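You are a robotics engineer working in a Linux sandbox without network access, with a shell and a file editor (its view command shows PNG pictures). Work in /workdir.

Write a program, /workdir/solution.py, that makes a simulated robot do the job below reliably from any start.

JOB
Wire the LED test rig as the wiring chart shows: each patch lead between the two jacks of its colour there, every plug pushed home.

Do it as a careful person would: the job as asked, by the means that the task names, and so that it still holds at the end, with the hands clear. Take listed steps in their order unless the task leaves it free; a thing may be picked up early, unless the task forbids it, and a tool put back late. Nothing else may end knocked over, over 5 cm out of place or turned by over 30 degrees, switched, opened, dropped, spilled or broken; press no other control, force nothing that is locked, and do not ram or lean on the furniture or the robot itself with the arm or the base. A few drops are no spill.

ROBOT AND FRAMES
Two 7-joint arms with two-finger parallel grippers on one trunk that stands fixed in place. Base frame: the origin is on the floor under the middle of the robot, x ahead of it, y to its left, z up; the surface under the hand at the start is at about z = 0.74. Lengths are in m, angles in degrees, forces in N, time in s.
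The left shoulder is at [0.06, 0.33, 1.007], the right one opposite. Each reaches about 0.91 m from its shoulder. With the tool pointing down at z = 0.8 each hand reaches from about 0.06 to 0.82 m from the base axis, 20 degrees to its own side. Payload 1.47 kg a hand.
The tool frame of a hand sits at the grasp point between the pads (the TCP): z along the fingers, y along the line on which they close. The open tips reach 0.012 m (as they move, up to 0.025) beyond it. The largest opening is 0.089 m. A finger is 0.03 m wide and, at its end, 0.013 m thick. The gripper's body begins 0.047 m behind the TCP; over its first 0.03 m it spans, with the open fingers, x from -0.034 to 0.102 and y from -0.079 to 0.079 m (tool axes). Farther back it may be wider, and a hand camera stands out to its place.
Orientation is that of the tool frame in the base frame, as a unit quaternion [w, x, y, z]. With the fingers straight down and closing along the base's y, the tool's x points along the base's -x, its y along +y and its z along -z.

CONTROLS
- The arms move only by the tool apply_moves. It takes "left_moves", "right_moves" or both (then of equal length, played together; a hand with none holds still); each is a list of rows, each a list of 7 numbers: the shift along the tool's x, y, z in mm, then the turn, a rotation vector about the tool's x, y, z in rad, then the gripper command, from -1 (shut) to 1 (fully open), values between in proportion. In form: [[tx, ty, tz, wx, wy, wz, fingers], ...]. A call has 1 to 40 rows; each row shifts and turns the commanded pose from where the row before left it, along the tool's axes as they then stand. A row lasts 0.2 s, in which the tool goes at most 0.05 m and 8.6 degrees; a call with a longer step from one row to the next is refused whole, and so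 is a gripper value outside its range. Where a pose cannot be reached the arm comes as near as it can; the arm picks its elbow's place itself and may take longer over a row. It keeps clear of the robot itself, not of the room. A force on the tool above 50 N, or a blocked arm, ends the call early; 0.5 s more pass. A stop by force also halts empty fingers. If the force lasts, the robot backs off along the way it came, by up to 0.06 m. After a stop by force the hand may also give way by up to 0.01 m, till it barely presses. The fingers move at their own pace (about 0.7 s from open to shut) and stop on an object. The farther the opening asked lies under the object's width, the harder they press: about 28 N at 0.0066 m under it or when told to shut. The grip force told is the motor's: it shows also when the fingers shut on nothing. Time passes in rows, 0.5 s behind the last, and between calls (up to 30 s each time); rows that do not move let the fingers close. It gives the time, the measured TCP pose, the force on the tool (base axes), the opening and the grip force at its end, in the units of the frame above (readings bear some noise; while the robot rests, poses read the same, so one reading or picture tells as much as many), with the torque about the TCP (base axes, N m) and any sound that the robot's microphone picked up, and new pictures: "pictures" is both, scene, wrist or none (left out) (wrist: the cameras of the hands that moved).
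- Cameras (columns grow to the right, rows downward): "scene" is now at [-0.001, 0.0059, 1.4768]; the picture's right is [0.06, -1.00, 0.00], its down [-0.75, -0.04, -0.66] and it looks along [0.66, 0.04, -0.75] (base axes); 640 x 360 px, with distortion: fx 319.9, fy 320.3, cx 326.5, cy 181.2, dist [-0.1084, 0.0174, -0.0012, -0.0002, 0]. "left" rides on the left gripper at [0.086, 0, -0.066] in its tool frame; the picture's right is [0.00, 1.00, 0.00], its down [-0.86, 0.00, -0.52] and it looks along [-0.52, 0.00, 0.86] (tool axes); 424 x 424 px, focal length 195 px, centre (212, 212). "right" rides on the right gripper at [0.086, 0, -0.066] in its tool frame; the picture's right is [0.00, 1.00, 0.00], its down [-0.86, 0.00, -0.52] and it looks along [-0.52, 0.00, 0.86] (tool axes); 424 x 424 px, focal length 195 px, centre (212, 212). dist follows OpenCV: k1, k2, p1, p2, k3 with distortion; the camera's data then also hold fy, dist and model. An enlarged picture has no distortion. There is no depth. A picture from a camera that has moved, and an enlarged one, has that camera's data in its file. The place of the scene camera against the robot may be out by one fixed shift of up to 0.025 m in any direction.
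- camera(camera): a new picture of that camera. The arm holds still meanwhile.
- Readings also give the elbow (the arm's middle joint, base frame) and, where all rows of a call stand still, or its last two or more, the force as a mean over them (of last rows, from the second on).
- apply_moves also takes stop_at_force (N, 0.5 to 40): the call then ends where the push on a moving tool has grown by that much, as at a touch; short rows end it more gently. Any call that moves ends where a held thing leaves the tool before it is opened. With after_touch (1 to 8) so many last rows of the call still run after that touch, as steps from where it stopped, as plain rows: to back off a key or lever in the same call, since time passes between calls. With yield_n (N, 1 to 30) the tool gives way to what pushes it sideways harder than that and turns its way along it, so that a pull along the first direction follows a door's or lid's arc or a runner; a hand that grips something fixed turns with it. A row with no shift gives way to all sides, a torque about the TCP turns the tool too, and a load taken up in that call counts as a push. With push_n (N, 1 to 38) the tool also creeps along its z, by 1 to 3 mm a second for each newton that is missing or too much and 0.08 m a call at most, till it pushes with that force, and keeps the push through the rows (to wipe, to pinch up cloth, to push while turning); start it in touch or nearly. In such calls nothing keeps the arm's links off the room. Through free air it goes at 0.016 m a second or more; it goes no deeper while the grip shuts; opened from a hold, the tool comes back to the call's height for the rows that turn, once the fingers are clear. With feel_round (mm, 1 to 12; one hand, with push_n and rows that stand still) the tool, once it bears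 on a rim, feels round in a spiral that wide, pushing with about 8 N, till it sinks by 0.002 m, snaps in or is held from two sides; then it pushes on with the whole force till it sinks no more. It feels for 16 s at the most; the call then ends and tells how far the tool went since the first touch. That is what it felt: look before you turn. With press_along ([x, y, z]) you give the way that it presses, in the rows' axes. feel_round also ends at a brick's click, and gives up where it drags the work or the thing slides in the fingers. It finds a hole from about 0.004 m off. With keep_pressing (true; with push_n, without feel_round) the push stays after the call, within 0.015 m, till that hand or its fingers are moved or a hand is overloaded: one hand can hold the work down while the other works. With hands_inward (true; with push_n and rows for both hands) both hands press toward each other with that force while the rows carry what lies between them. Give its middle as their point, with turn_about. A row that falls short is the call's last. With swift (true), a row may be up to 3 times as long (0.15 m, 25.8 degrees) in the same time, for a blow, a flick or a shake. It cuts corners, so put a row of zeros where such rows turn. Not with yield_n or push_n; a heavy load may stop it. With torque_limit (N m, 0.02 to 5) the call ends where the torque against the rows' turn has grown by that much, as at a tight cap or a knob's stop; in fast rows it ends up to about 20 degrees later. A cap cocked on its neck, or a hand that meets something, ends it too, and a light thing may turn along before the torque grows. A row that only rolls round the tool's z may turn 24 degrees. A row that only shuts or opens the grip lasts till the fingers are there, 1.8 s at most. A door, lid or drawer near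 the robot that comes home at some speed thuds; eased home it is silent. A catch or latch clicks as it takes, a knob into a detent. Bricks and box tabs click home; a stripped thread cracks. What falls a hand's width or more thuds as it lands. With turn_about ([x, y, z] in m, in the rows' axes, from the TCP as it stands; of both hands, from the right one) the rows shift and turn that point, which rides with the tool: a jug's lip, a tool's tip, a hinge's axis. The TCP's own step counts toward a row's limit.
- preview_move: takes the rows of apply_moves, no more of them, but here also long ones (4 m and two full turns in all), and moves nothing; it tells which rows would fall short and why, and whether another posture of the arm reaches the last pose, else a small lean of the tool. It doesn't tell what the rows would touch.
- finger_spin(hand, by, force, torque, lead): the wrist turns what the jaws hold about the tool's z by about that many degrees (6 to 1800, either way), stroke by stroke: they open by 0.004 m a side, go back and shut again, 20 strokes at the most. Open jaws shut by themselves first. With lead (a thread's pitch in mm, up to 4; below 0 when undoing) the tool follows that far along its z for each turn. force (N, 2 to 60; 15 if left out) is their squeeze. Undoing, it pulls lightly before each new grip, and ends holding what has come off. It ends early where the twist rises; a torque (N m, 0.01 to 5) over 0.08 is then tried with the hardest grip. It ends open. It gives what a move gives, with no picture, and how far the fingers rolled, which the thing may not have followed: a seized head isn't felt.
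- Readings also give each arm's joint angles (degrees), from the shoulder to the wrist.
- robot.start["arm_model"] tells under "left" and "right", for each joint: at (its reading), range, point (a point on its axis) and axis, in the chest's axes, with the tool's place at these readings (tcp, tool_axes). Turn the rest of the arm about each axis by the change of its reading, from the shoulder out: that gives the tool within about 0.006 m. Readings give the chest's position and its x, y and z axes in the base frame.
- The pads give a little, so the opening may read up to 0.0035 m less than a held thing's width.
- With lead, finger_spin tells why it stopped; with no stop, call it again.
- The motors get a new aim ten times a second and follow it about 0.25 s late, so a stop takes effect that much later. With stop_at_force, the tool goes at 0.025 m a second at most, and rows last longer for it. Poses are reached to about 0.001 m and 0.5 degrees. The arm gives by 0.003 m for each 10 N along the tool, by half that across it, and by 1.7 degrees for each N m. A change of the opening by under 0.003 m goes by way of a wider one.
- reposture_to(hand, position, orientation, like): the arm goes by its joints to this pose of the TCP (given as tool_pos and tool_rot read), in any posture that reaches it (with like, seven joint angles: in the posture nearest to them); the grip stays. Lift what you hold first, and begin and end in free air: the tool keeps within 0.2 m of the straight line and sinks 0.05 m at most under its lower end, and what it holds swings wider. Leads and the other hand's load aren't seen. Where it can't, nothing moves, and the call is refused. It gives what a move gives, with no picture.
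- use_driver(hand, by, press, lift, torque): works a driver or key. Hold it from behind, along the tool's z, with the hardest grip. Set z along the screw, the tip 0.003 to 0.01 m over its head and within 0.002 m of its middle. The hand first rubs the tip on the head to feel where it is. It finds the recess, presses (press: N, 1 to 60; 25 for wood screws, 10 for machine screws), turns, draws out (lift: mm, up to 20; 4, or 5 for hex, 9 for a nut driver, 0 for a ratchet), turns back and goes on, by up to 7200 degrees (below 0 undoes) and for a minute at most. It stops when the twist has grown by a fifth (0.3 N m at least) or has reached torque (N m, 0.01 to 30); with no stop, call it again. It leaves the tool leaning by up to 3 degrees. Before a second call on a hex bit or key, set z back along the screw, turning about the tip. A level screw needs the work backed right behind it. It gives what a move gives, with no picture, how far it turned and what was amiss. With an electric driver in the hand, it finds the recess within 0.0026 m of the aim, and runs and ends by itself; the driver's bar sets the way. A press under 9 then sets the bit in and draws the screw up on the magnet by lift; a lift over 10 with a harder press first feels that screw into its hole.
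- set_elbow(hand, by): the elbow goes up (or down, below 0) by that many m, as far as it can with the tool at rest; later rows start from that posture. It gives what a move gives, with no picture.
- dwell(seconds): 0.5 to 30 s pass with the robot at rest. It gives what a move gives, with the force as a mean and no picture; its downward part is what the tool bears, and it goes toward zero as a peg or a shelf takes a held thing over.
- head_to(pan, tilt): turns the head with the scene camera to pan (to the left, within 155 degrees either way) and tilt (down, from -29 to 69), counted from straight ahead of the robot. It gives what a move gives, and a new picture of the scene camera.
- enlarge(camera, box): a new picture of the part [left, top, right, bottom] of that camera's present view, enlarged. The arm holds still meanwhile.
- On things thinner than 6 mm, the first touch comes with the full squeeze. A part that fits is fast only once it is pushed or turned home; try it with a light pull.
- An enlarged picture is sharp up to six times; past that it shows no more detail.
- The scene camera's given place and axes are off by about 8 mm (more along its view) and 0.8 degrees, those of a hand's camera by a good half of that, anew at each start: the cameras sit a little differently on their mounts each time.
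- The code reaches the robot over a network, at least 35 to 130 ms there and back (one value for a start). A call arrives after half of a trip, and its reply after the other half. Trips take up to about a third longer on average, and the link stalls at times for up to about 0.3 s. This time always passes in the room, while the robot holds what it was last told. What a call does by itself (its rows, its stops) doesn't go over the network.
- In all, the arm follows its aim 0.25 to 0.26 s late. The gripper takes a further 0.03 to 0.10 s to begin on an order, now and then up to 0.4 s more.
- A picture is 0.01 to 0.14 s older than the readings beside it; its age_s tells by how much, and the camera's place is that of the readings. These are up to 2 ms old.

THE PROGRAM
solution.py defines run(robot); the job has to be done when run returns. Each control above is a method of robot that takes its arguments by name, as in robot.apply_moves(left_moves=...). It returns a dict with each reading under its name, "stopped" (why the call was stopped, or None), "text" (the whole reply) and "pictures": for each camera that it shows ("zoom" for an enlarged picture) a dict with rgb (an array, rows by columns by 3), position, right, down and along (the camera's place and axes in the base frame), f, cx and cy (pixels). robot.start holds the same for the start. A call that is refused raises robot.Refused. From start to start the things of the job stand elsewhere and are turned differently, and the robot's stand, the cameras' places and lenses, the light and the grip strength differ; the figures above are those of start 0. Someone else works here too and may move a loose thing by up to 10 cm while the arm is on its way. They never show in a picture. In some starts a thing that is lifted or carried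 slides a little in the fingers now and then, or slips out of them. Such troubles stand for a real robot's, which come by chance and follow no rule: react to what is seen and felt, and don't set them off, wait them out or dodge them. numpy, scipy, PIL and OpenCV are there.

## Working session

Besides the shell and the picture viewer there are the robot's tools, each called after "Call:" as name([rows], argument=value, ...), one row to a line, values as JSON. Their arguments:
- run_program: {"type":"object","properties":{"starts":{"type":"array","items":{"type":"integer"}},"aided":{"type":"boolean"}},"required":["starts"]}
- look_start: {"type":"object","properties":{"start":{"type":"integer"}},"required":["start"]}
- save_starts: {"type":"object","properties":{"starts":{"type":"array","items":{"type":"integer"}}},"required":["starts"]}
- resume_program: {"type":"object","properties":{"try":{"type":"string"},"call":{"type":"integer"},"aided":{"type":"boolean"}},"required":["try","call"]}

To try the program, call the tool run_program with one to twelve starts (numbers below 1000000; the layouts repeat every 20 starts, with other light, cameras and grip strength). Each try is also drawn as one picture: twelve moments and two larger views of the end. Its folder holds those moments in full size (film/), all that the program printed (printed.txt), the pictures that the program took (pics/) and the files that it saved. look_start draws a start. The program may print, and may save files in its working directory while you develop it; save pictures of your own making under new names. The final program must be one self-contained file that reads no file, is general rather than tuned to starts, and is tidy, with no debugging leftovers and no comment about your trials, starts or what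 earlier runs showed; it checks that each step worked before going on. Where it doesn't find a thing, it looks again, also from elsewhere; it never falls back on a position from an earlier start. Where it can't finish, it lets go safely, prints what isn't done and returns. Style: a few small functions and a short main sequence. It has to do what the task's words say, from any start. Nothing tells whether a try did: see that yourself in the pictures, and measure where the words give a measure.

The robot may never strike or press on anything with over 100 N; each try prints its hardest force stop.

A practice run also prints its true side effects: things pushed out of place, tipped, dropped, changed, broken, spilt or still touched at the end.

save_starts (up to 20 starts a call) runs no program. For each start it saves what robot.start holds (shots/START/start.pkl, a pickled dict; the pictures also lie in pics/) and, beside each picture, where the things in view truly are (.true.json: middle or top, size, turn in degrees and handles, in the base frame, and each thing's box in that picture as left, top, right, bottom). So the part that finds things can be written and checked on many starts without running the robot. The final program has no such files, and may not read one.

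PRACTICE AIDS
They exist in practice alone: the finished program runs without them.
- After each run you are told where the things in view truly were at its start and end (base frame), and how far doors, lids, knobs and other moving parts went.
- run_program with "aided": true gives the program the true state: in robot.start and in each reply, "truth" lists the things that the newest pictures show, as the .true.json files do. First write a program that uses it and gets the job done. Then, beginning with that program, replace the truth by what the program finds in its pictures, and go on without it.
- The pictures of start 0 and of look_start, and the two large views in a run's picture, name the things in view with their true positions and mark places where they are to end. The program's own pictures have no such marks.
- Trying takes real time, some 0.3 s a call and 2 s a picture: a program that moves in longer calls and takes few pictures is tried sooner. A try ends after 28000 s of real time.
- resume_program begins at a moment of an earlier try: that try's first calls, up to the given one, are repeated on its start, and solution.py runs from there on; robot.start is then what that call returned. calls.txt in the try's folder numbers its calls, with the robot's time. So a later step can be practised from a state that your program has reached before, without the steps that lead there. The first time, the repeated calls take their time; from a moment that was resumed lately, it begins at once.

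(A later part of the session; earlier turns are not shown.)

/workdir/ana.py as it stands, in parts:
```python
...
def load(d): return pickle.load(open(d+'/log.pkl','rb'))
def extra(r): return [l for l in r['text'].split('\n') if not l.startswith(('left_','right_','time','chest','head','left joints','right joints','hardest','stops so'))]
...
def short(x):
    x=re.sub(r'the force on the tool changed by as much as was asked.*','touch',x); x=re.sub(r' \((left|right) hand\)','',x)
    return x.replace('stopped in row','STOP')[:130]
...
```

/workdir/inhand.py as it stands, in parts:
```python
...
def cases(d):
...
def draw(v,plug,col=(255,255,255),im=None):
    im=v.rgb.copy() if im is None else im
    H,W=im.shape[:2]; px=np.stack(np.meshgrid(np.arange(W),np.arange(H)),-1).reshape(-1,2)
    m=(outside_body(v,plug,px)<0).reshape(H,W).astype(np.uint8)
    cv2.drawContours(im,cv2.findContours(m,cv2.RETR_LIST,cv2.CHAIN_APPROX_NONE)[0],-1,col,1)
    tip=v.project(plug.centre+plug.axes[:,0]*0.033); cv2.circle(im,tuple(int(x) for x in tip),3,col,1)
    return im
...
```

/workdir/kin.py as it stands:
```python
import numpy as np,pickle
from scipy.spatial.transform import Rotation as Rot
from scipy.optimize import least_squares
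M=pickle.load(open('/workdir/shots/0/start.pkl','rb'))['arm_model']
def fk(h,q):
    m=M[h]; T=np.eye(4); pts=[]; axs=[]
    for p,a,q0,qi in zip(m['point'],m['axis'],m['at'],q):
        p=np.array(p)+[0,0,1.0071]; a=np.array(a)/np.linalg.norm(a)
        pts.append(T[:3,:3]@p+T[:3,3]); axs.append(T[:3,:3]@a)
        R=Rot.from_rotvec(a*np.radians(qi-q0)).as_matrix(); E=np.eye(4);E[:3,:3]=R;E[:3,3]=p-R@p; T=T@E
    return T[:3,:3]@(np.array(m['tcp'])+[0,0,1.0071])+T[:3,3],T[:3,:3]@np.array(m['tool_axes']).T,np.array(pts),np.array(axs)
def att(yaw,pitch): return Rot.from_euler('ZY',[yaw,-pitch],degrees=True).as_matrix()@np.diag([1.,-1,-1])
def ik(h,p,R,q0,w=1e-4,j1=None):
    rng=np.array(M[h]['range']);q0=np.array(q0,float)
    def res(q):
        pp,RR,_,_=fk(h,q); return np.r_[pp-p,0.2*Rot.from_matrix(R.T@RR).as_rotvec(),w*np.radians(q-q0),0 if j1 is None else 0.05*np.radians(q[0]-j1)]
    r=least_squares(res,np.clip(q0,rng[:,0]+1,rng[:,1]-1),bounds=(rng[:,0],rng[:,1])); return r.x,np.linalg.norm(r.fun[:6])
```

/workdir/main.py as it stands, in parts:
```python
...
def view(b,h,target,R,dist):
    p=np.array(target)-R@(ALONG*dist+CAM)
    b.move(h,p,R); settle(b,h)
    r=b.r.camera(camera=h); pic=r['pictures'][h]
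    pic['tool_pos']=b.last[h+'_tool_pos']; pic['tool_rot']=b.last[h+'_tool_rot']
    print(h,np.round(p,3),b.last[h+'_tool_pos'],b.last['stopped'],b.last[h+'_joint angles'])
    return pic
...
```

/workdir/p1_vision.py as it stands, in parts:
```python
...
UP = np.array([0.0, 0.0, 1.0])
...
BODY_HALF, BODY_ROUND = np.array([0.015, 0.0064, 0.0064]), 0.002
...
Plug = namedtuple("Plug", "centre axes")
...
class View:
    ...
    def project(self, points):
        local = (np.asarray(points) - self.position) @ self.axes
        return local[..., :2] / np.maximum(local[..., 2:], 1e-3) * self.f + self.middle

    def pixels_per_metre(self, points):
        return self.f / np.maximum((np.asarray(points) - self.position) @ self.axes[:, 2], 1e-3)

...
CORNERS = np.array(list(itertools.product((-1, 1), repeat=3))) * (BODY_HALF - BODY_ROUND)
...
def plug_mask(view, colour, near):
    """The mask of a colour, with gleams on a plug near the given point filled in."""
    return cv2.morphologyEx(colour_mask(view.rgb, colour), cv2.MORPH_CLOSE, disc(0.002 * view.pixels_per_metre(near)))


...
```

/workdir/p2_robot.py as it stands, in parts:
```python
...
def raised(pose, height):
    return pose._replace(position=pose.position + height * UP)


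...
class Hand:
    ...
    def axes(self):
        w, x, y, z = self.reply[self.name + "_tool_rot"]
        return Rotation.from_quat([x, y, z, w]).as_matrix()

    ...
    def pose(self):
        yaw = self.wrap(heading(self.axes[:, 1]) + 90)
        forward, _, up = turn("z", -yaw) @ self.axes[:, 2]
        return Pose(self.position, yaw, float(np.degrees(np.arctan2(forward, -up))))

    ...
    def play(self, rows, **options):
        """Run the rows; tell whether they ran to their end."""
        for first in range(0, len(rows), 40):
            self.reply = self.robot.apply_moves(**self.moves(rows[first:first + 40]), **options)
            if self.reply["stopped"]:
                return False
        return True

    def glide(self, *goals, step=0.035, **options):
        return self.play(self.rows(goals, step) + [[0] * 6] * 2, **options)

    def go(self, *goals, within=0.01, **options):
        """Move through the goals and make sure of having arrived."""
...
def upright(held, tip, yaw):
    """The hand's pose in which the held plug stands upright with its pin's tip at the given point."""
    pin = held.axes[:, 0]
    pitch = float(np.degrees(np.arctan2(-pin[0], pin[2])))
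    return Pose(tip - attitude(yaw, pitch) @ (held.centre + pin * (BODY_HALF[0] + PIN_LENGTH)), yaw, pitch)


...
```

Call:
run_program(starts=[1,2,4,5,8,11], aided=true)

```text
start 1: the program ran to its end; ended at 382 s after 216 calls; force stops 0; side effects: none; picture: runs/011_start1/film.png
truly, at the start (base frame, m): red patch lead middle [0.537, -0.137, 0.743]; red banana plug middle [0.525, 0.055, 0.746], turned -77.0 degrees; red banana plug middle [0.548, -0.329, 0.746], turned -76.0 degrees; yellow patch lead middle [0.446, -0.09, 0.743]; yellow banana plug middle [0.442, 0.103, 0.746], turned -105.0 degrees; yellow banana plug middle [0.451, -0.282, 0.746], turned -78.0 degrees; green patch lead middle [0.59, -0.119, 0.743]; green banana plug middle [0.592, 0.074, 0.746], turned -77.0 degrees; green banana plug middle [0.588, -0.311, 0.746], turned -73.0 degrees; blue patch lead middle [0.488, -0.083, 0.743]; blue banana plug middle [0.488, 0.109, 0.746], turned -109.0 degrees; blue banana plug middle [0.487, -0.276, 0.746], turned -77.0 degrees; heat sink middle [0.545, 0.18, 0.791], turned -90.0 degrees; smoothing capacitor middle [0.465, 0.176, 0.765], turned -90.0 degrees; smoothing capacitor middle [0.465, 0.23, 0.765], turned -90.0 degrees; fuse carrier middle [0.545, 0.233, 0.765], turned -90.0 degrees
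truly, at the end (base frame, m): red patch lead middle [0.679, -0.05, 0.867]; red banana plug middle [0.646, 0.063, 0.795], turned -10.0 degrees; red banana plug middle [0.646, -0.169, 0.795], turned -174.0 degrees; yellow patch lead middle [0.642, -0.303, 0.833]; yellow banana plug middle [0.646, -0.217, 0.795], turned -14.0 degrees; yellow banana plug middle [0.646, -0.285, 0.795], turned -178.0 degrees; green patch lead middle [0.661, -0.193, 0.854]; green banana plug middle [0.646, -0.053, 0.795], turned -14.0 degrees; green banana plug middle [0.646, -0.333, 0.795], turned -179.0 degrees; blue patch lead middle [0.694, -0.035, 0.858]; blue banana plug middle [0.646, 0.015, 0.795], turned -10.0 degrees; blue banana plug middle [0.646, -0.101, 0.795], turned -171.0 degrees; yellow duster middle [0.399, -0.541, 0.761]; square rectifier middle [0.465, 0.284, 0.755], turned -90.0 degrees; supply chassis middle [0.53, 0.475, 0.774], turned -90.0 degrees; cube relay middle [0.545, 0.284, 0.78], turned -90.0 degrees
8

start 2: the program ran to its end; ended at 394 s after 222 calls; force stops 0; side effects: none; picture: runs/011_start2/film.png
truly, at the start (base frame, m): red patch lead middle [0.483, -0.125, 0.743]; red banana plug middle [0.482, 0.067, 0.746], turned -81.0 degrees; red banana plug middle [0.483, -0.318, 0.746], turned -79.0 degrees; yellow patch lead middle [0.39, -0.144, 0.743]; yellow banana plug middle [0.383, 0.048, 0.746], turned -104.0 degrees; yellow banana plug middle [0.397, -0.336, 0.746], turned -77.0 degrees; green patch lead middle [0.536, -0.125, 0.743]; green banana plug middle [0.528, 0.068, 0.746], turned -74.0 degrees; green banana plug middle [0.543, -0.317, 0.746], turned -71.0 degrees; blue patch lead middle [0.44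, -0.103, 0.743]; blue banana plug middle [0.426, 0.09, 0.746], turned -105.0 degrees; blue banana plug middle [0.453, -0.295, 0.746], turned -73.0 degrees; heat sink middle [0.495, 0.18, 0.791], turned -90.0 degrees; smoothing capacitor middle [0.415, 0.176, 0.765], turned -90.0 degrees; fuse carrier middle [0.495, 0.233, 0.765], turned -90.0 degrees; smoothing capacitor middle [0.415, 0.23, 0.765], turned -90.0 degrees
truly, at the end (base frame, m): red patch lead middle [0.635, -0.048, 0.855]; red banana plug middle [0.596, 0.063, 0.795], turned -10.0 degrees; red banana plug middle [0.596, -0.169, 0.795], turned -174.0 degrees; yellow patch lead middle [0.589, -0.297, 0.822]; yellow banana plug middle [0.596, -0.217, 0.795], turned -14.0 degrees; yellow banana plug middle [0.596, -0.285, 0.795], turned -179.0 degrees; green patch lead middle [0.61, -0.193, 0.857]; green banana plug middle [0.596, -0.053, 0.795], turned -15.0 degrees; green banana plug middle [0.596, -0.333, 0.795], turned 179.0 degrees; blue patch lead middle [0.638, -0.026, 0.85]; blue banana plug middle [0.596, 0.015, 0.795], turned -12.0 degrees; blue banana plug middle [0.596, -0.101, 0.795], turned -171.0 degrees; yellow duster middle [0.348, -0.541, 0.761]; supply chassis middle [0.48, 0.475, 0.774], turned -90.0 degrees; cube relay middle [0.495, 0.284, 0.78], turned -90.0 degrees; square rectifier middle [0.415, 0.284, 0.755], turned -90.0 degrees
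8

start 4: the program ran to its end; ended at 413 s after 220 calls; force stops 0; side effects: none; picture: runs/011_start4/film.png
truly, at the start (base frame, m): red patch lead middle [0.477, -0.092, 0.743]; red banana plug middle [0.476, 0.101, 0.746], turned -81.0 degrees; red banana plug middle [0.477, -0.284, 0.746], turned -79.0 degrees; yellow patch lead middle [0.389, -0.036, 0.743]; yellow banana plug middle [0.402, 0.156, 0.746], turned -111.0 degrees; yellow banana plug middle [0.375, -0.228, 0.746], turned -83.0 degrees; green patch lead middle [0.528, -0.032, 0.743]; green banana plug middle [0.529, 0.161, 0.746], turned -77.0 degrees; green banana plug middle [0.527, -0.224, 0.746], turned -73.0 degrees; blue patch lead middle [0.444, -0.085, 0.743]; blue banana plug middle [0.444, 0.108, 0.746], turned -105.0 degrees; blue banana plug middle [0.444, -0.277, 0.746], turned -81.0 degrees; heat sink middle [0.495, 0.23, 0.791], turned -90.0 degrees; smoothing capacitor middle [0.415, 0.226, 0.765], turned -90.0 degrees; smoothing capacitor middle [0.415, 0.28, 0.765], turned -90.0 degrees; fuse carrier middle [0.495, 0.283, 0.765], turned -90.0 degrees
truly, at the end (base frame, m): red patch lead middle [0.602, -0.001, 0.839]; red banana plug middle [0.596, 0.113, 0.796], turned -6.0 degrees; red banana plug middle [0.596, -0.119, 0.795], turned -171.0 degrees; yellow patch lead middle [0.605, -0.255, 0.838]; yellow banana plug middle [0.596, -0.167, 0.795], turned -15.0 degrees; yellow banana plug middle [0.596, -0.235, 0.795], turned -177.0 degrees; green patch lead middle [0.609, -0.142, 0.857]; green banana plug middle [0.596, -0.003, 0.795], turned -13.0 degrees; green banana plug middle [0.596, -0.283, 0.795], turned -177.0 degrees;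 blue patch lead middle [0.617, 0.01, 0.898]; blue banana plug middle [0.596, 0.065, 0.795], turned -11.0 degrees; blue banana plug middle [0.596, -0.051, 0.795], turned -169.0 degrees; yellow duster middle [0.349, -0.491, 0.761]; cube relay middle [0.495, 0.334, 0.78], turned -90.0 degrees; square rectifier middle [0.415, 0.334, 0.755], turned -90.0 degrees; smoothing capacitor middle [0.415, 0.28, 0.765], turned -90.0 degrees
8

start 5: the program ran to its end; ended at 414 s after 235 calls; force stops 0; side effects: none; picture: runs/011_start5/film.png
truly, at the start (base frame, m): red patch lead middle [0.481, -0.119, 0.743]; red banana plug middle [0.485, 0.074, 0.746], turned -82.0 degrees; red banana plug middle [0.477, -0.311, 0.746], turned -80.0 degrees; yellow patch lead middle [0.386, -0.132, 0.743]; yellow banana plug middle [0.378, 0.06, 0.746], turned -104.0 degrees; yellow banana plug middle [0.395, -0.325, 0.746], turned -77.0 degrees; green patch lead middle [0.529, -0.117, 0.743]; green banana plug middle [0.522, 0.075, 0.746], turned -75.0 degrees; green banana plug middle [0.535, -0.309, 0.746], turned -71.0 degrees; blue patch lead middle [0.435, -0.137, 0.743]; blue banana plug middle [0.427, 0.056, 0.746], turned -106.0 degrees; blue banana plug middle [0.442, -0.329, 0.746], turned -74.0 degrees; heat sink middle [0.495, 0.18, 0.791], turned -90.0 degrees; smoothing capacitor middle [0.415, 0.176, 0.765], turned -90.0 degrees; smoothing capacitor middle [0.415, 0.23, 0.765], turned -90.0 degrees; fuse carrier middle [0.495, 0.233, 0.765], turned -90.0 degrees
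truly, at the end (base frame, m): red patch lead middle [0.633, -0.048, 0.86]; red banana plug middle [0.596, 0.063, 0.795], turned -11.0 degrees; red banana plug middle [0.596, -0.169, 0.795], turned -174.0 degrees; yellow patch lead middle [0.589, -0.296, 0.822]; yellow banana plug middle [0.596, -0.217, 0.795], turned -16.0 degrees; yellow banana plug middle [0.596, -0.285, 0.795], turned -178.0 degrees; green patch lead middle [0.609, -0.193, 0.857]; green banana plug middle [0.596, -0.053, 0.795], turned -14.0 degrees; green banana plug middle [0.596, -0.333, 0.795], turned -178.0 degrees; blue patch lead middle [0.642, -0.03, 0.855]; blue banana plug middle [0.596, 0.015, 0.795], turned -12.0 degrees; blue banana plug middle [0.596, -0.101, 0.795], turned -172.0 degrees; yellow duster middle [0.349, -0.541, 0.761]; supply chassis middle [0.48, 0.475, 0.774], turned -90.0 degrees; cube relay middle [0.495, 0.284, 0.78], turned -90.0 degrees; square rectifier middle [0.415, 0.284, 0.755], turned -90.0 degrees
the right hand did not get where it was sent
8

start 8: the program ran to its end; ended at 435 s after 239 calls; force stops 0; side effects: none; picture: runs/011_start8/film.png
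truly, at the start (base frame, m): red patch lead middle [0.54, -0.101, 0.743]; red banana plug middle [0.537, 0.091, 0.746], turned -80.0 degrees; red banana plug middle [0.542, -0.294, 0.746], turned -78.0 degrees; yellow patch lead middle [0.44, -0.088, 0.743]; yellow banana plug middle [0.432, 0.104, 0.746], turned -104.0 degrees; yellow banana plug middle [0.449, -0.28, 0.746], turned -77.0 degrees; green patch lead middle [0.585, -0.085, 0.743]; green banana plug middle [0.577, 0.107, 0.746], turned -74.0 degrees; green banana plug middle [0.593, -0.277, 0.746], turned -70.0 degrees; blue patch lead middle [0.495, -0.044, 0.743]; blue banana plug middle [0.487, 0.148, 0.746], turned -107.0 degrees; blue banana plug middle [0.501, -0.237, 0.746], turned -75.0 degrees; smoothing capacitor middle [0.465, 0.226, 0.765], turned -90.0 degrees; heat sink middle [0.545, 0.23, 0.791], turned -90.0 degrees; smoothing capacitor middle [0.465, 0.28, 0.765], turned -90.0 degrees; yellow duster middle [0.399, -0.491, 0.761]
truly, at the end (base frame, m): red patch lead middle [0.677, -0.003, 0.869]; red banana plug middle [0.646, 0.113, 0.795], turned -8.0 degrees; red banana plug middle [0.646, -0.119, 0.795], turned -171.0 degrees; yellow patch lead middle [0.639, -0.247, 0.822]; yellow banana plug middle [0.646, -0.167, 0.795], turned -15.0 degrees; yellow banana plug middle [0.646, -0.235, 0.795], turned -176.0 degrees; green patch lead middle [0.663, -0.142, 0.852]; green banana plug middle [0.646, -0.003, 0.795], turned -12.0 degrees; green banana plug middle [0.646, -0.283, 0.795], turned -178.0 degrees; blue patch lead middle [0.697, 0.017, 0.855]; blue banana plug middle [0.646, 0.065, 0.795], turned -10.0 degrees; blue banana plug middle [0.646, -0.051, 0.795], turned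 -170.0 degrees; yellow duster middle [0.399, -0.491, 0.761]; square rectifier middle [0.465, 0.334, 0.755], turned -90.0 degrees; smoothing capacitor middle [0.465, 0.28, 0.765], turned -90.0 degrees; cube relay middle [0.545, 0.334, 0.78], turned -90.0 degrees
the green plug would not go home
8

start 11: the program ran to its end; ended at 396 s after 220 calls; force stops 0; side effects: none; picture: runs/011_start11/film.png
truly, at the start (base frame, m): red patch lead middle [0.492, -0.09, 0.743]; red banana plug middle [0.487, 0.102, 0.746], turned -80.0 degrees; red banana plug middle [0.496, -0.283, 0.746], turned -78.0 degrees; yellow patch lead middle [0.393, -0.1, 0.743]; yellow banana plug middle [0.382, 0.092, 0.746], turned -103.0 degrees; yellow banana plug middle [0.403, -0.292, 0.746], turned -76.0 degrees; green patch lead middle [0.53, -0.068, 0.743]; green banana plug middle [0.52, 0.124, 0.746], turned -74.0 degrees; green banana plug middle [0.54, -0.261, 0.746], turned -70.0 degrees; blue patch lead middle [0.432, -0.031, 0.743]; blue banana plug middle [0.416, 0.161, 0.746], turned -104.0 degrees; blue banana plug middle [0.449, -0.223, 0.746], turned -72.0 degrees; heat sink middle [0.495, 0.23, 0.791], turned -90.0 degrees; smoothing capacitor middle [0.415, 0.226, 0.765], turned -90.0 degrees; smoothing capacitor middle [0.415, 0.28, 0.765], turned -90.0 degrees; fuse carrier middle [0.495, 0.283, 0.765], turned -90.0 degrees
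truly, at the end (base frame, m): red patch lead middle [0.633, 0.0, 0.86]; red banana plug middle [0.596, 0.113, 0.795], turned -10.0 degrees; red banana plug middle [0.596, -0.119, 0.795], turned -171.0 degrees; yellow patch lead middle [0.589, -0.246, 0.821]; yellow banana plug middle [0.596, -0.167, 0.795], turned -15.0 degrees; yellow banana plug middle [0.596, -0.235, 0.795], turned -176.0 degrees; green patch lead middle [0.612, -0.142, 0.854]; green banana plug middle [0.596, -0.003, 0.795], turned -13.0 degrees; green banana plug middle [0.596, -0.283, 0.795], turned -177.0 degrees; blue patch lead middle [0.626, 0.034, 0.856]; blue banana plug middle [0.596, 0.065, 0.795], turned -11.0 degrees; blue banana plug middle [0.596, -0.051, 0.795], turned -169.0 degrees; yellow duster middle [0.349, -0.491, 0.761]; cube relay middle [0.495, 0.334, 0.78], turned -90.0 degrees; square rectifier middle [0.415, 0.334, 0.755], turned -90.0 degrees; smoothing capacitor middle [0.415, 0.28, 0.765], turned -90.0 degrees
8
```

```bash
cd /workdir
cat > rep.py <<'EOF'
import sys,numpy as np
from ana import load,extra,short
from scipy.spatial.transform import Rotation
np.set_printoptions(precision=1,suppress=True,linewidth=220)
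def qR(q): w,x,y,z=q; return Rotation.from_quat([x,y,z,w]).as_matrix()
def report(d):
    n=0; job=None; held=None; ref=None; out=[]; downs=[]; tips=[]; seen={}; hold=False
    for e in load(d):
        if e[0] not in('note','start','refused'): n+=1
        if e[0]=='refused': out.append(f'{n} REFUSED {e[1][0]} {e[2][:150]}')
        if e[0]=='note':
            k=e[2]
            if e[1]=='job': job=k['info']; ref=None
            elif e[1]=='down': downs.append(round(k['err'][2]*1000))
            elif e[1]=='entered': tips.append(round(k['tip'][2]*1000))
            elif e[1]=='learned':
                i=k['info']
                if i[3]>0.2 or abs(i[2][2]-787.2)>1: out.append(f'{n} learned {i}')
            elif e[1] in('setback','felt','event'): out.append(f"{n} {job} {e[1]} {k.get('info',k.get('tip',0)*1000)}")
        r=e[2] if e[0] in('apply_moves','reposture_to') else None
        if r:
            kw=e[1]; h=kw.get('hand') or ('left' if 'left_moves' in kw else 'right')
            x=[short(l) for l in extra(r)]; x=[l for l in x if l!='heard: snap' and not l.endswith('touch')]
            if x: out.append(f"{n} {h[0]} {job} {' | '.join(x)[:230]}")
            F=np.linalg.norm(r[h+'_ft_force'])
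            if F>5 and not kw.get('stop_at_force') and not kw.get('push_n'): out.append(f'{n} {h[0]} {job} force {r[h+"_ft_force"]}')
            P=np.array(r[h+'_tool_pos']); R=qR(r[h+'_tool_rot'])
            if job and r[h+'_grasp_force']>5 and 0.01<r[h+'_gripper_width']<0.015:
                tr=[t for t in r.get('truth',[]) if t['name']==job[0]+' banana plug' and np.linalg.norm(t['centre']-P)<0.06]
                if tr:
                    c=R.T@(tr[0]['centre']-P)*1000
                    if ref is None: ref=c
                    if np.linalg.norm(c-ref)>2.0: out.append(f"{n} {h[0]} {job} SLID {c-ref} tilt {tr[0]['tilt']} F {r[h+'_ft_force']} z {P[2]:.3f}"); ref=c
        if e[0] not in('note','refused'):
            for t in e[2].get('truth',[]):
                if 'plug' in t['name'] or 'lead' in t['name'] or 'centre' not in t: continue
                L=seen.setdefault(t['name'],[])
                if L and min(np.linalg.norm(np.array(t['centre'])-c) for c in L)>0.005 and 'capacitor' not in t['name']: out.append(f"{n} MOVED {t['name']} {L[-1]} -> {t['centre']}")
                L.append(t['centre'])
    print('==',d,'down',downs,'tip',tips)
    for l in out[:40]: print('  ',l)
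for d in sys.argv[1:]: report(d)
EOF
python3 rep.py runs/011_start{1,2,4,5,8,11} runs/009_start{7,19}
```

```text
== runs/011_start1 down [4, 4, 0, 1, -1, 1, -1, 1] tip [-18, -18, -18, -18, -1, -18, -18, -19]
   12 l None left hand out of reach, approached as far as the arm can: row 6 (row 6: the arm is stretched; short by 0.014 m and 7.0 degrees)
   144 r ('blue', 3) the right tool went since the first touch: [0.0019, -0.0024, -0.0179] | STOP 3: it sank and bears again, or is held from two sides; the commanded pose is now the measured one
   144 ('blue', 3) felt [  2.1   0.  -18. ]
== runs/011_start2 down [3, 3, 1, 2, 2, -1, 1, -1] tip [-19, -17, -17, -4, -18, -18, -18, -18]
   123 l ('red', 0) the left tool went since the first touch: [-0.0018, 0.0004, -0.0076] | STOP 3: it sank and bears again, or is held from two sides; the commanded pose is now the measured one
   123 ('red', 0) felt [  1.1  -0.1 -18.6]
== runs/011_start4 down [1, -1, 0, 1, 1, 1, 1, 0] tip [-18, 0, -19, -15, -18, -18, -18, -17]
   21 learned ('left', array([-0.7,  4.2,  3.5,  3.4, -9.5,  0.5]), array([595.9, -84.7, 787.4]), 0.21, [6, 4, 5, 8, 6, 8])
   78 r ('green', 7) the right tool went since the first touch: [0.0012, -0.0024, -0.0186] | STOP 3: it sank and bears again, or is held from two sides; the commanded pose is now the measured one
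   78 ('green', 7) felt [  4.3  -0.1 -16.6]
   102 r ('red', 4) SLID [1.3 1.3 1.5] tilt 2 F [1.1, 0.1, 0.0] z 0.813
   116 l ('red', 0) SLID [-0.  -0.6  4.1] tilt 99 F [0.2, 0.1, -0.2] z 0.822
   123 l ('red', 0) SLID [ 3.8  0.7 -2.3] tilt 7 F [-2.1, -2.1, -0.9] z 0.818
   124 l ('red', 0) the left tool went since the first touch: [-0.0042, -0.0016, -0.0074] | STOP 3: it sank and bears again, or is held from two sides; the commanded pose is now the measured one
   124 ('red', 0) felt [ -1.9   0.2 -21.6]
   209 r ('yellow', 6) SLID [-2.   0.6  1.4] tilt 4 F [0.0, 0.4, 0.8] z 0.851
== runs/011_start5 down [3, 4, 0, 1, -1, 0, 0, 0] tip [-18, -18, -17, -18, -18, -17, -18, -18]
   206 ('yellow', 6) setback the right hand did not get where it was sent
== runs/011_start8 down [1, 4, 4, 0, 0, 0, -1, 2, 0] tip [-17, -1, -18, -18, -17, -15, -16, -17, -15]
   12 l None left hand out of reach, approached as far as the arm can: row 6 (row 6: the arm is stretched; short by 0.004 m and 2.0 degrees)
   77 r ('green', 7) SLID [-2.   0.7 -1.8] tilt 8 F [-1.7, -0.9, 2.9] z 0.831
   78 r ('green', 7) the right tool went since the first touch: [-0.012, 0.003, -0.0167] | STOP 3: it sank and bears again, or is held from two sides; the commanded pose is now the measured one
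   78 r ('green', 7) SLID [-0.3 -0.2 -3. ] tilt 14 F [-0.6, -0.1, 0.0] z 0.814
   78 ('green', 7) felt [ -9.8   3.3 -16.7]
   81 ('green', 7) setback the green plug would not go home
== runs/011_start11 down [0, 3, 1, -1, -1, 0, 0, 1] tip [-18, -18, -18, -17, -18, -18, -18, -18]
== runs/009_start7 down [3, 3, 0, -1, 1, 0, -1, 0] tip [-18, -19, -18, -17, -18, -17, -18, -19]
== runs/009_start19 down [2, 3, 0, 0, 1, 0, -1, 0] tip [-17, -18, -18, -17, -18, -17, -17, -18]
```

```bash
cd /workdir && python3 ana.py runs/011_start1 137 144 | cut -c1-150; python3 ana.py runs/011_start8 70 78 | cut -c1-150; python3 ana.py runs/011_start4 72 78 | cut -c1-150; python3 ana.py runs/011_start5 196 207 | cut -c1-150; for s in 1 2 4 5 8 11; do python3 ana.py runs/011_start$s b | grep entered | sed 's/.*entered//' | tr '\n' ' '; echo; done
```

```text
137 app r 5  t231 [ 487 -255  819] F [-1 -1  0] w13.1 [ 18  13   2 128 -31  52 -48] wz1064
   # 138 hold
139 app r 19  t236 [ 554 -108  851] F [1 0 0] w13.1 [ 14  37  25 141  32 -69 -17] wz888
   # 140 hold
141 app r 7  t238 [ 623 -103  846] F [ 1 -1 -1] w13.1 [ 13  42  22 129  29 -61 -20] wz884
   # 142 hold
143 app r 32  stop_=16 t243 [ 621 -102  830] F [1 1 1] w12.6 [ 14  45  21 127  28 -63 -19] wz866 STOP 20: touch
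   # 143 entered [-1.2  1.7 -0.7]
144 app r 3  push_=16 feel_=6 t250 [ 623 -104  812] F [1 0 1] w12.6 [ 15  50  19 126  24 -67 -17] wz837 the right tool went since the first touch: [0.
   # 144 felt [  2.1   0.  -18. ]
70 app r 5  t112 [ 594 -261  823] F [-1  0  0] w13.0 [ 23  29  -9 103 -22  58 -57] wz1065
   # 71 hold
72 app r 19  t118 [ 547 -285  852] F [1 0 0] w13.0 [-29  38  40 155  12 -74 -24] wz893
   # 73 hold
74 app r 7  t120 [ 615 -286  848] F [-1  0  0] w13.0 [-26  41  37 142  12 -65 -26] wz889
75 app r 3  t121 [ 617 -284  847] F [0 0 0] w13.0 [-25  42  37 142  13 -66 -26] wz887
   # 76 hold
77 app r 32  stop_=16 t126 [ 617 -284  831] F [-2 -1  3] w13.0 [-24  46  35 140  10 -69 -26] wz866 STOP 19: touch
   # 77 entered [ 2.   0.3 -0.9]
78 app r 3  push_=16 feel_=6 t143 [ 605 -281  814] F [-1  0  0] w12.7 [-22  49  32 140   8 -74 -24] wz845 the right tool went since the first touch: [
   # 78 felt [ -9.8   3.3 -16.7]
   # 72 hold
73 app r 7  t125 [ 573 -284  846] F [0 0 1] w12.7 [-22  37  32 150  10 -70 -19] wz886
74 app r 3  t126 [ 572 -282  847] F [1 1 0] w12.7 [-21  37  32 150  11 -71 -20] wz885
75 app r 3  t127 [ 573 -283  846] F [ 0  1 -1] w12.7 [-21  38  32 150  11 -71 -20] wz884
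   # 76 hold
77 app r 32  stop_=16 t132 [ 572 -282  832] F [ 0 -1  1] w13.1 [-20  41  30 149   9 -74 -20] wz868 STOP 18: touch
   # 77 entered [0.1 1.2 0.3]
78 app r 3  push_=16 feel_=6 t140 [ 573 -284  813] F [0 0 0] w12.9 [-19  49  26 146   3 -81 -20] wz832 the right tool went since the first touch: [0.0
   # 78 felt [  4.3  -0.1 -16.6]
196 app l 16  t345 [445 112 989] F [ 0  0 -1] w22.1 [ 147   44 -119  169  -22  -33   54] wz1053
197 rep l 0  t350 [ 380  420 1020] F [0 0 0] w22.1 [  -5  -29   -9  135   -4   74 -102] wz1267
   # 198 scan
   # 198 job ('yellow', 6)
200 app r 15  t356 [ 385 -364  852] F [0 0 0] w22.0 [-13 -23   6 163  12  31 -30] wz1084
202 app r 7  t358 [ 399 -362  832] F [0 0 0] w22.0 [-16   7  15 132  -9  66  -9] wz1088
   # 203 examined [0.96, 0.95]
204 app r 4  t360 [ 399 -360  788] F [0 0 0] w22.0 [-16  13  14 133 -11  59  -7] wz1043
205 app r 3  t361 [ 398 -364  788] F [ 0  0 -1] w22.0 [-16  13  14 133 -11  59  -8] wz1044
206 app r 3  t362 [ 399 -362  790] F [-1  0  0] w22.0 [-16  12  14 133 -11  59  -7] wz1046
   # 206 setback the right hand did not get where it was sent
207 app r 3  t363 [ 399 -362  790] F [0 1 0] w22.0 [-16  12  14 133 -11  59  -7] wz1046
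 [  1.9  -0.8 -17.9]  [  2.8  -0.1 -18.4]  [  1.4   0.  -17.6]  [  1.1  -0.5 -18.4]  [-1.2  1.7 -0.7]  [  0.8  -0.5 -18.3]  [  0.9  -0.5 -17.9]  [  1.5  -0.  -18.7] 
 [  1.5  -0.5 -18.6]  [  1.7  -0.1 -16.8]  [  0.9  -0.1 -17.1]  [ 0.9 -0.4 -4. ]  [  0.7   0.2 -18.3]  [  1.7  -0.4 -18. ]  [  0.8  -0.8 -18.4]  [  1.   -0.2 -18.3] 
 [  1.2  -0.1 -18.4]  [0.1 1.2 0.3]  [  0.2   0.2 -18.5]  [  0.8   0.6 -14.8]  [  2.3   0.5 -17.7]  [  1.6   0.1 -17.9]  [  1.1  -0.3 -17.7]  [  2.2  -0.1 -16.5] 
 [  0.4   0.  -17.8]  [  1.5  -0.5 -17.7]  [  0.7   0.3 -17.5]  [  1.    0.4 -17.8]  [  0.7   0.6 -18.2]  [ -0.2   0.5 -17.4]  [  0.4   0.  -18. ]  [  0.3  -0.1 -18.3] 
 [  1.4  -0.2 -17.3]  [ 2.   0.3 -0.9]  [  2.    0.8 -18.4]  [  1.8   0.4 -17.8]  [  0.5  -0.3 -16.6]  [  0.5   0.1 -15. ]  [  1.7  -0.4 -16.1]  [  1.6   0.3 -17.3]  [  2.2   0.8 -14.7] 
 [  0.2   0.3 -18.3]  [  1.1   0.1 -18. ]  [  0.6   0.2 -18.3]  [ -0.3   0.4 -17.5]  [  0.3   0.4 -17.7]  [  0.6   0.1 -17.7]  [  0.6  -0.1 -17.7]  [  0.5   0.3 -18. ] 
```

```bash
cd /workdir && cat > fit_test.py <<'EOF'
from inhand import *
np.set_printoptions(precision=1,suppress=True)
def tipof(p): return p.centre+p.axes[:,0]*0.033

def longest_run(flags):
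    ends = np.flatnonzero(np.diff(np.concatenate([[0], flags, [0]]))).reshape(-1, 2)
    return max(ends, key=np.ptp) if len(ends) else None

def held_ends(view, colour, plug):
    column, mm = view.project(plug.centre)[0], view.pixels_per_metre(plug.centre) / 1000
    def band(picture, left, right):
        return picture[:, int(column + left * mm):int(column + right * mm) + 1]
    mask = plug_mask(view, colour, plug.centre)
    shoulders = longest_run(np.minimum(band(mask, -5.3, -4.3).mean(1), band(mask, 4.3, 5.3).mean(1)) > 0.5)
    if shoulders is None: return None
    top = shoulders[0]
    bright = top + np.argmax(np.append(band(mask, -3.5, 3.5)[top:].mean(1), 0) < 0.3)
    shades = cv2.GaussianBlur(np.log(band(view.rgb, -3.5, 3.5) + 10.0), (0, 0), 0.2*mm)
    steps = np.gradient(shades, axis=0) 
    steps = np.linalg.norm(np.median(steps, axis=1), axis=1)
    first=int(bright-1.5*mm)
    near=steps[first:int(bright+9*mm)]
    k=np.argmax(near>0.5*near.max())
    k+=np.argmax(near[k:k+int(mm)])
    return top-0.5, first+k, bright

def rows_of(view, plug):
    balls=plug.centre+CORNERS@plug.axes.T
    rows,r=view.project(balls)[:,1],BODY_ROUND*view.pixels_per_metre(balls)
    return np.array([(rows-r).min(),(rows+r).max()])
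ims=[];allv=[]
for d in sys.argv[1:]:
  C=cases(d)
  for i,c in enumerate(C):
    if '009_start2' in d and c['hand']=='left': continue
    if c['R'][2,2]<-0.7 or C[i-1]['R'][2,2]>-0.7: continue
    p=Plug(c['P']+c['R']@c['held'].centre,c['R']@c['held'].axes); t=c['truth']; v=c['view']
    E=held_ends(v,c['colour'],p); mm=v.pixels_per_metre(p.centre)/1000
    dv=(np.array(E[:2])-rows_of(v,p))/mm
    e=p.axes.T@(t['centre']-(p.centre+p.axes[:,0]*0.008))*1000
    allv.append([*dv,e[0],e[2],t['tilt']])
    if np.abs(dv).max()>1 or t['tilt']>1:
        print(len(ims),d[-7:],c['colour'][:3],c['hand'][0],'true',e[[0,2]],t['tilt'],'| d',dv)
        im=draw(v,p)
        for r,col in zip(E,((255,255,0),(0,255,255),(255,0,255))): im[int(r),:120]=col;im[int(r),-120:]=col
        ims.append(cv2.resize(im,(260,260),interpolation=cv2.INTER_AREA))
A=np.array(allv); print(len(A),'median',np.round(np.median(A,0),2).tolist(),'mad',np.round(1.48*np.median(np.abs(A-np.median(A,0)),0),2).tolist())
while len(ims)%6: ims.append(0*ims[0])
cv2.imwrite('viz/inhand.png',np.vstack([np.hstack(ims[i:i+6]) for i in range(0,len(ims),6)])[...,::-1])
EOF
python3 fit_test.py runs/009_start* runs/011_start*
```

```text
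0 _start1 gre l true [-0.3  0.4] 0 | d [1.1 1.2]
1 _start1 yel l true [-0.1  1.1] 0 | d [1.1 1.2]
2 start11 blu l true [-0.1  0.8] 1 | d [1.5 0.8]
3 _start2 gre l true [-0.3  0.9] 2 | d [0.8 1.2]
4 _start2 gre r true [0.7 0. ] 0 | d [1.  0.7]
5 _start2 red r true [1.3 0.5] 3 | d [-0.1  0.6]
6 _start2 blu l true [0.5 1.1] 4 | d [0.3 1.3]
7 _start4 red r true [-0.2 -0.7] 2 | d [-1.3 -0.7]
8 _start4 red l true [ 1.7 -3.4] 9 | d [-4.8 -2.2]
9 _start4 yel r true [1.4 0.9] 4 | d [0.5 1.4]
10 _start8 gre r true [-0.6  1. ] 1 | d [0.9 1.3]
11 _start8 blu r true [ 2.4 -1.2] 4 | d [-1.5 -0.4]
12 _start8 blu l true [1.  0.9] 3 | d [-0.3  0.4]
13 _start8 yel r true [2.2 1.1] 3 | d [1.5 1.8]
67 median [0.28, 0.35, -0.12, 0.42, 1.0] mad [0.41, 0.5, 0.58, 0.59, 0.0]
```

View /workdir/viz/inhand.png

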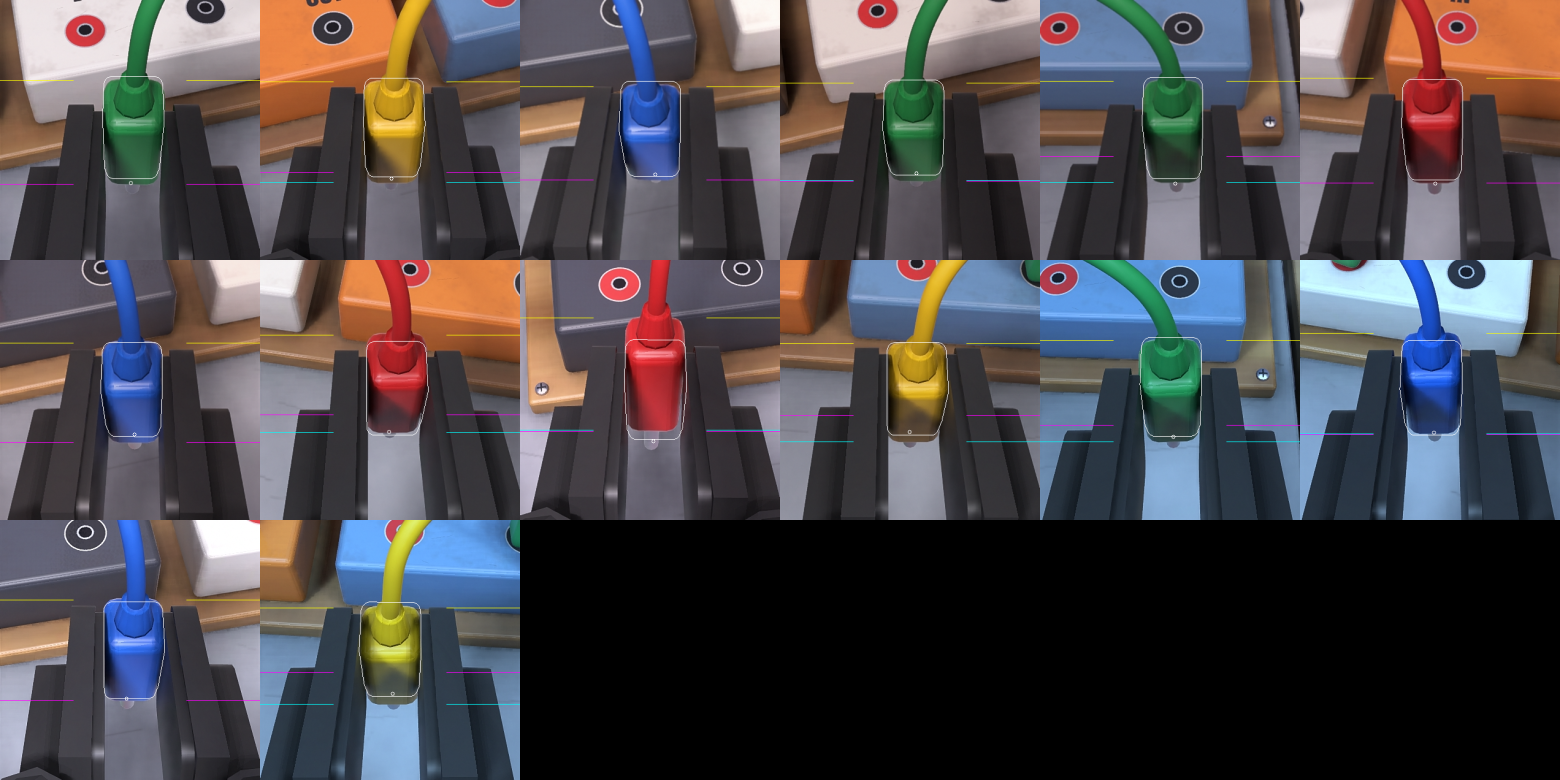

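```bash
cd /workdir
cat > solution.py <<'EOF'
import numpy as np
from scipy.spatial.transform import Rotation
np.set_printoptions(precision=1,suppress=True)
def run(robot):
    r=robot.apply_moves(right_moves=[[0,0,0,0,0,0,-1]]*5)
    w,x,y,z=r['right_tool_rot']; R=Rotation.from_quat([x,y,z,w]).as_matrix()
    C=np.array(r['right_tool_pos'])*1000
    def mv(d,n,z=2):
        nonlocal C
        C=C+d
        v=R.T@d/n
        r=robot.apply_moves(right_moves=[[*map(float,v),0,0,0,-1]]*n+[[0,0,0,0,0,0,-1]]*z)
        w,x,y,z=r['right_tool_rot']
        return np.array(r['right_tool_pos'])*1000-C,Rotation.from_matrix(Rotation.from_quat([x,y,z,w]).as_matrix()@R.T).as_rotvec(degrees=True)
    for d,n in (([0,0,40],2),([-50,0,0],3),([50,0,0],3),([0,0,-10],3),([0,0,-10],7),([0,0,-3],2),([0,0,-3],2),([0,1,0],1),([0,1,0],1),([0,-1,0],1),([0,-1,0],1),([1,0,0],1),([1,0,0],1),([-1,0,0],1),([-1,0,0],1),([0,0,-3],2),([0,0,-10],7)):
        a=mv(np.array(d,float),n); b=mv(np.zeros(3),1,0); c=mv(np.zeros(3),1,8)
        print(d,a[0],b[0],c[0],'rot',c[1])
EOF
```

```text
(no output)
```

Call:
resume_program(try="011_start8", call=72)

```text
start 8: the program ran to its end; ended at 199 s after 52 calls; force stops 0; side effects: rig green lead b is still touched; picture: runs/012_start8/film.png
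truly, at the start (base frame, m): red patch lead middle [0.54, -0.101, 0.743]; red banana plug middle [0.537, 0.091, 0.746], turned -80.0 degrees; red banana plug middle [0.542, -0.294, 0.746], turned -78.0 degrees; yellow patch lead middle [0.44, -0.088, 0.743]; yellow banana plug middle [0.432, 0.104, 0.746], turned -104.0 degrees; yellow banana plug middle [0.449, -0.28, 0.746], turned -77.0 degrees; green patch lead middle [0.585, -0.085, 0.743]; green banana plug middle [0.577, 0.107, 0.746], turned -74.0 degrees; green banana plug middle [0.593, -0.277, 0.746], turned -70.0 degrees; blue patch lead middle [0.495, -0.044, 0.743]; blue banana plug middle [0.487, 0.148, 0.746], turned -107.0 degrees; blue banana plug middle [0.501, -0.237, 0.746], turned -75.0 degrees; smoothing capacitor middle [0.465, 0.226, 0.765], turned -90.0 degrees; heat sink middle [0.545, 0.23, 0.791], turned -90.0 degrees; smoothing capacitor middle [0.465, 0.28, 0.765], turned -90.0 degrees; yellow duster middle [0.399, -0.491, 0.761]
truly, at the end (base frame, m): red patch lead middle [0.54, -0.101, 0.743]; red banana plug middle [0.537, 0.091, 0.746], turned -80.0 degrees; red banana plug middle [0.542, -0.294, 0.746], turned -78.0 degrees; yellow patch lead middle [0.44, -0.088, 0.743]; yellow banana plug middle [0.432, 0.104, 0.746], turned -104.0 degrees; yellow banana plug middle [0.449, -0.28, 0.746], turned -77.0 degrees; green patch lead middle [0.627, -0.145, 0.865]; green banana plug middle [0.646, -0.003, 0.795], turned -12.0 degrees; green banana plug middle [0.575, -0.286, 0.836], turned -178.0 degrees; blue patch lead middle [0.495, -0.044, 0.743]; blue banana plug middle [0.487, 0.148, 0.746], turned -107.0 degrees; blue banana plug middle [0.501, -0.237, 0.746], turned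 -75.0 degrees; blue screen cloth middle [0.619, -0.484, 0.75]; yellow duster middle [0.399, -0.491, 0.761]; square rectifier middle [0.465, 0.334, 0.755], turned -90.0 degrees; smoothing capacitor middle [0.465, 0.28, 0.765], turned -90.0 degrees
[0, 0, 40] [ 0.9 -0.1  0.4] [ 0.9 -0.1  0.2] [ 0.9 -0.1  0.2] rot [0. 0. 0.]
[-50, 0, 0] [ 1.   0.  -0.5] [ 1.1  0.  -0.5] [ 1.1  0.  -0.5] rot [-0.1 -0.   0.1]
[50, 0, 0] [ 0.5 -0.1  0.1] [ 0.4 -0.1  0. ] [ 0.4 -0.1  0. ] rot [0. 0. 0.]
[0, 0, -10] [ 0.3 -0.8 -0.1] [ 0.2 -0.8 -0.1] [ 0.2 -0.8 -0.1] rot [0. 0. 0.]
[0, 0, -10] [0.3 0.1 0.1] [0.3 0.  0.1] [0.3 0.  0.2] rot [0. 0. 0.]
[0, 0, -3] [0.4 0.2 0.8] [0.3 0.2 0.8] [0.3 0.2 0.8] rot [0. 0. 0.]
[0, 0, -3] [ 0.1 -1.4  0. ] [ 0.  -1.4  0.1] [ 0.  -1.4  0. ] rot [0. 0. 0.]
[0, 1, 0] [ 0.1 -1.1  0. ] [ 0.1 -1.1  0. ] [ 0.1 -1.1  0. ] rot [0. 0. 0.]
[0, 1, 0] [ 0.  -1.3  0. ] [ 0.  -1.3  0. ] [ 0.  -1.3  0. ] rot [0. 0. 0.]
[0, -1, 0] [ 0.  -0.3  0. ] [ 0.  -0.3  0. ] [ 0.  -0.3  0. ] rot [0. 0. 0.]
[0, -1, 0] [-0.1 -0.2 -0.1] [-0.1 -0.2 -0.1] [-0.1 -0.2 -0.1] rot [0. 0. 0.]
[1, 0, 0] [ 0.  -0.3  0.9] [ 0.  -0.3  0.8] [ 0.  -0.3  0.8] rot [0. 0. 0.]
[1, 0, 0] [ 0.1 -0.4  0.8] [ 0.1 -0.4  0.8] [ 0.1 -0.4  0.8] rot [0. 0. 0.]
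[-1, 0, 0] [ 0.3 -0.1 -0.3] [ 0.3 -0.1 -0.2] [ 0.3 -0.1 -0.3] rot [0. 0. 0.]
[-1, 0, 0] [-0.2 -1.3  0.6] [-0.1 -1.3  0.6] [-0.1 -1.3  0.6] rot [0. 0. 0.]
[0, 0, -3] [ 0.3 -1.2  1. ] [ 0.4 -1.2  1.1] [ 0.4 -1.2  1.1] rot [0. 0. 0.]
[0, 0, -10] [ 0.8 -0.7  1.3] [ 0.8 -0.8  1.3] [ 0.8 -0.8  1.3] rot [0. 0. 0.]
```

```bash
cd /workdir && cat > exp.py <<'EOF'
import pickle
def run(robot):
    st=dict(robot.start); r=robot.apply_moves(right_moves=[[0,0,0,0,0,0,-1]],pictures='wrist')
    robot.start.update(r)
    hand=Hand(robot,'right'); hand.opening=0
    held=Plug(np.array(HELD[0]),np.array(HELD[1])); jack=np.array(JACK); yaw=hand.pose.yaw
    def show(tag):
        t=[t for t in hand.reply['truth'] if t['name']=='green banana plug' and np.linalg.norm(t['centre']-hand.position)<0.06][0]
        print(tag,'t%.0f'%hand.reply['time'],np.round(1000*(hand.position + hand.axes @ (held.centre + held.axes[:, 0] * 0.033) - jack),1),'pitch %.1f'%hand.pose.pitch,hand.reply['right_ft_force'],t['centre'],t['tilt'],np.round(1000*hand.axes.T@(t['centre']-hand.position)),'snap' in hand.reply['text'],(hand.reply['stopped'] or '')[30:80])
    tip=(held.centre + held.axes[:, 0] * 0.033).tolist()
    for off,opt in (((0,2.5),dict(turn_about=tip)),((2.5,0),dict(turn_about=tip)),((-3,0),dict(turn_about=tip)),((0,-2.5),{})):
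        j=jack+np.array([off[0]+1,off[1],0])/1000
        hand.go(upright(held,j+0.003*UP,yaw),within=0.0005,step=0.005); show('hover')
        hand.glide(upright(held,j-0.008*UP,yaw),step=0.001,stop_at_force=6); show('touch')
        try: hand.play([[0]*6]*3,push_n=14,feel_round=4,press_along=(hand.axes.T@-UP).tolist(),**opt); show('felt')
        except robot.Refused as e: print(e)
        hand.glide(raised(hand.pose,0.035),step=0.003)
EOF
python3 - <<'EOF'
from ana import load
import numpy as np
n=0;J=[]
for e in load('/workdir/runs/011_start8'):
    if e[0] not in('note','start','refused'): n+=1
    if e[0]=='note' and e[1]=='learned': J.append(e[2]['jacks'])
    if e[0]=='note' and e[1]=='hold' and n==76: H=e[2]['held']
open('/workdir/solution.py','w').write(open('/workdir/p1_vision.py').read()+open('/workdir/p2_robot.py').read()+f"HELD={[h.tolist() for h in H]}\nJACK={np.mean(J,0)[7].tolist()}\n"+open('/workdir/exp.py').read())
EOF
```

```text
(no output)
```

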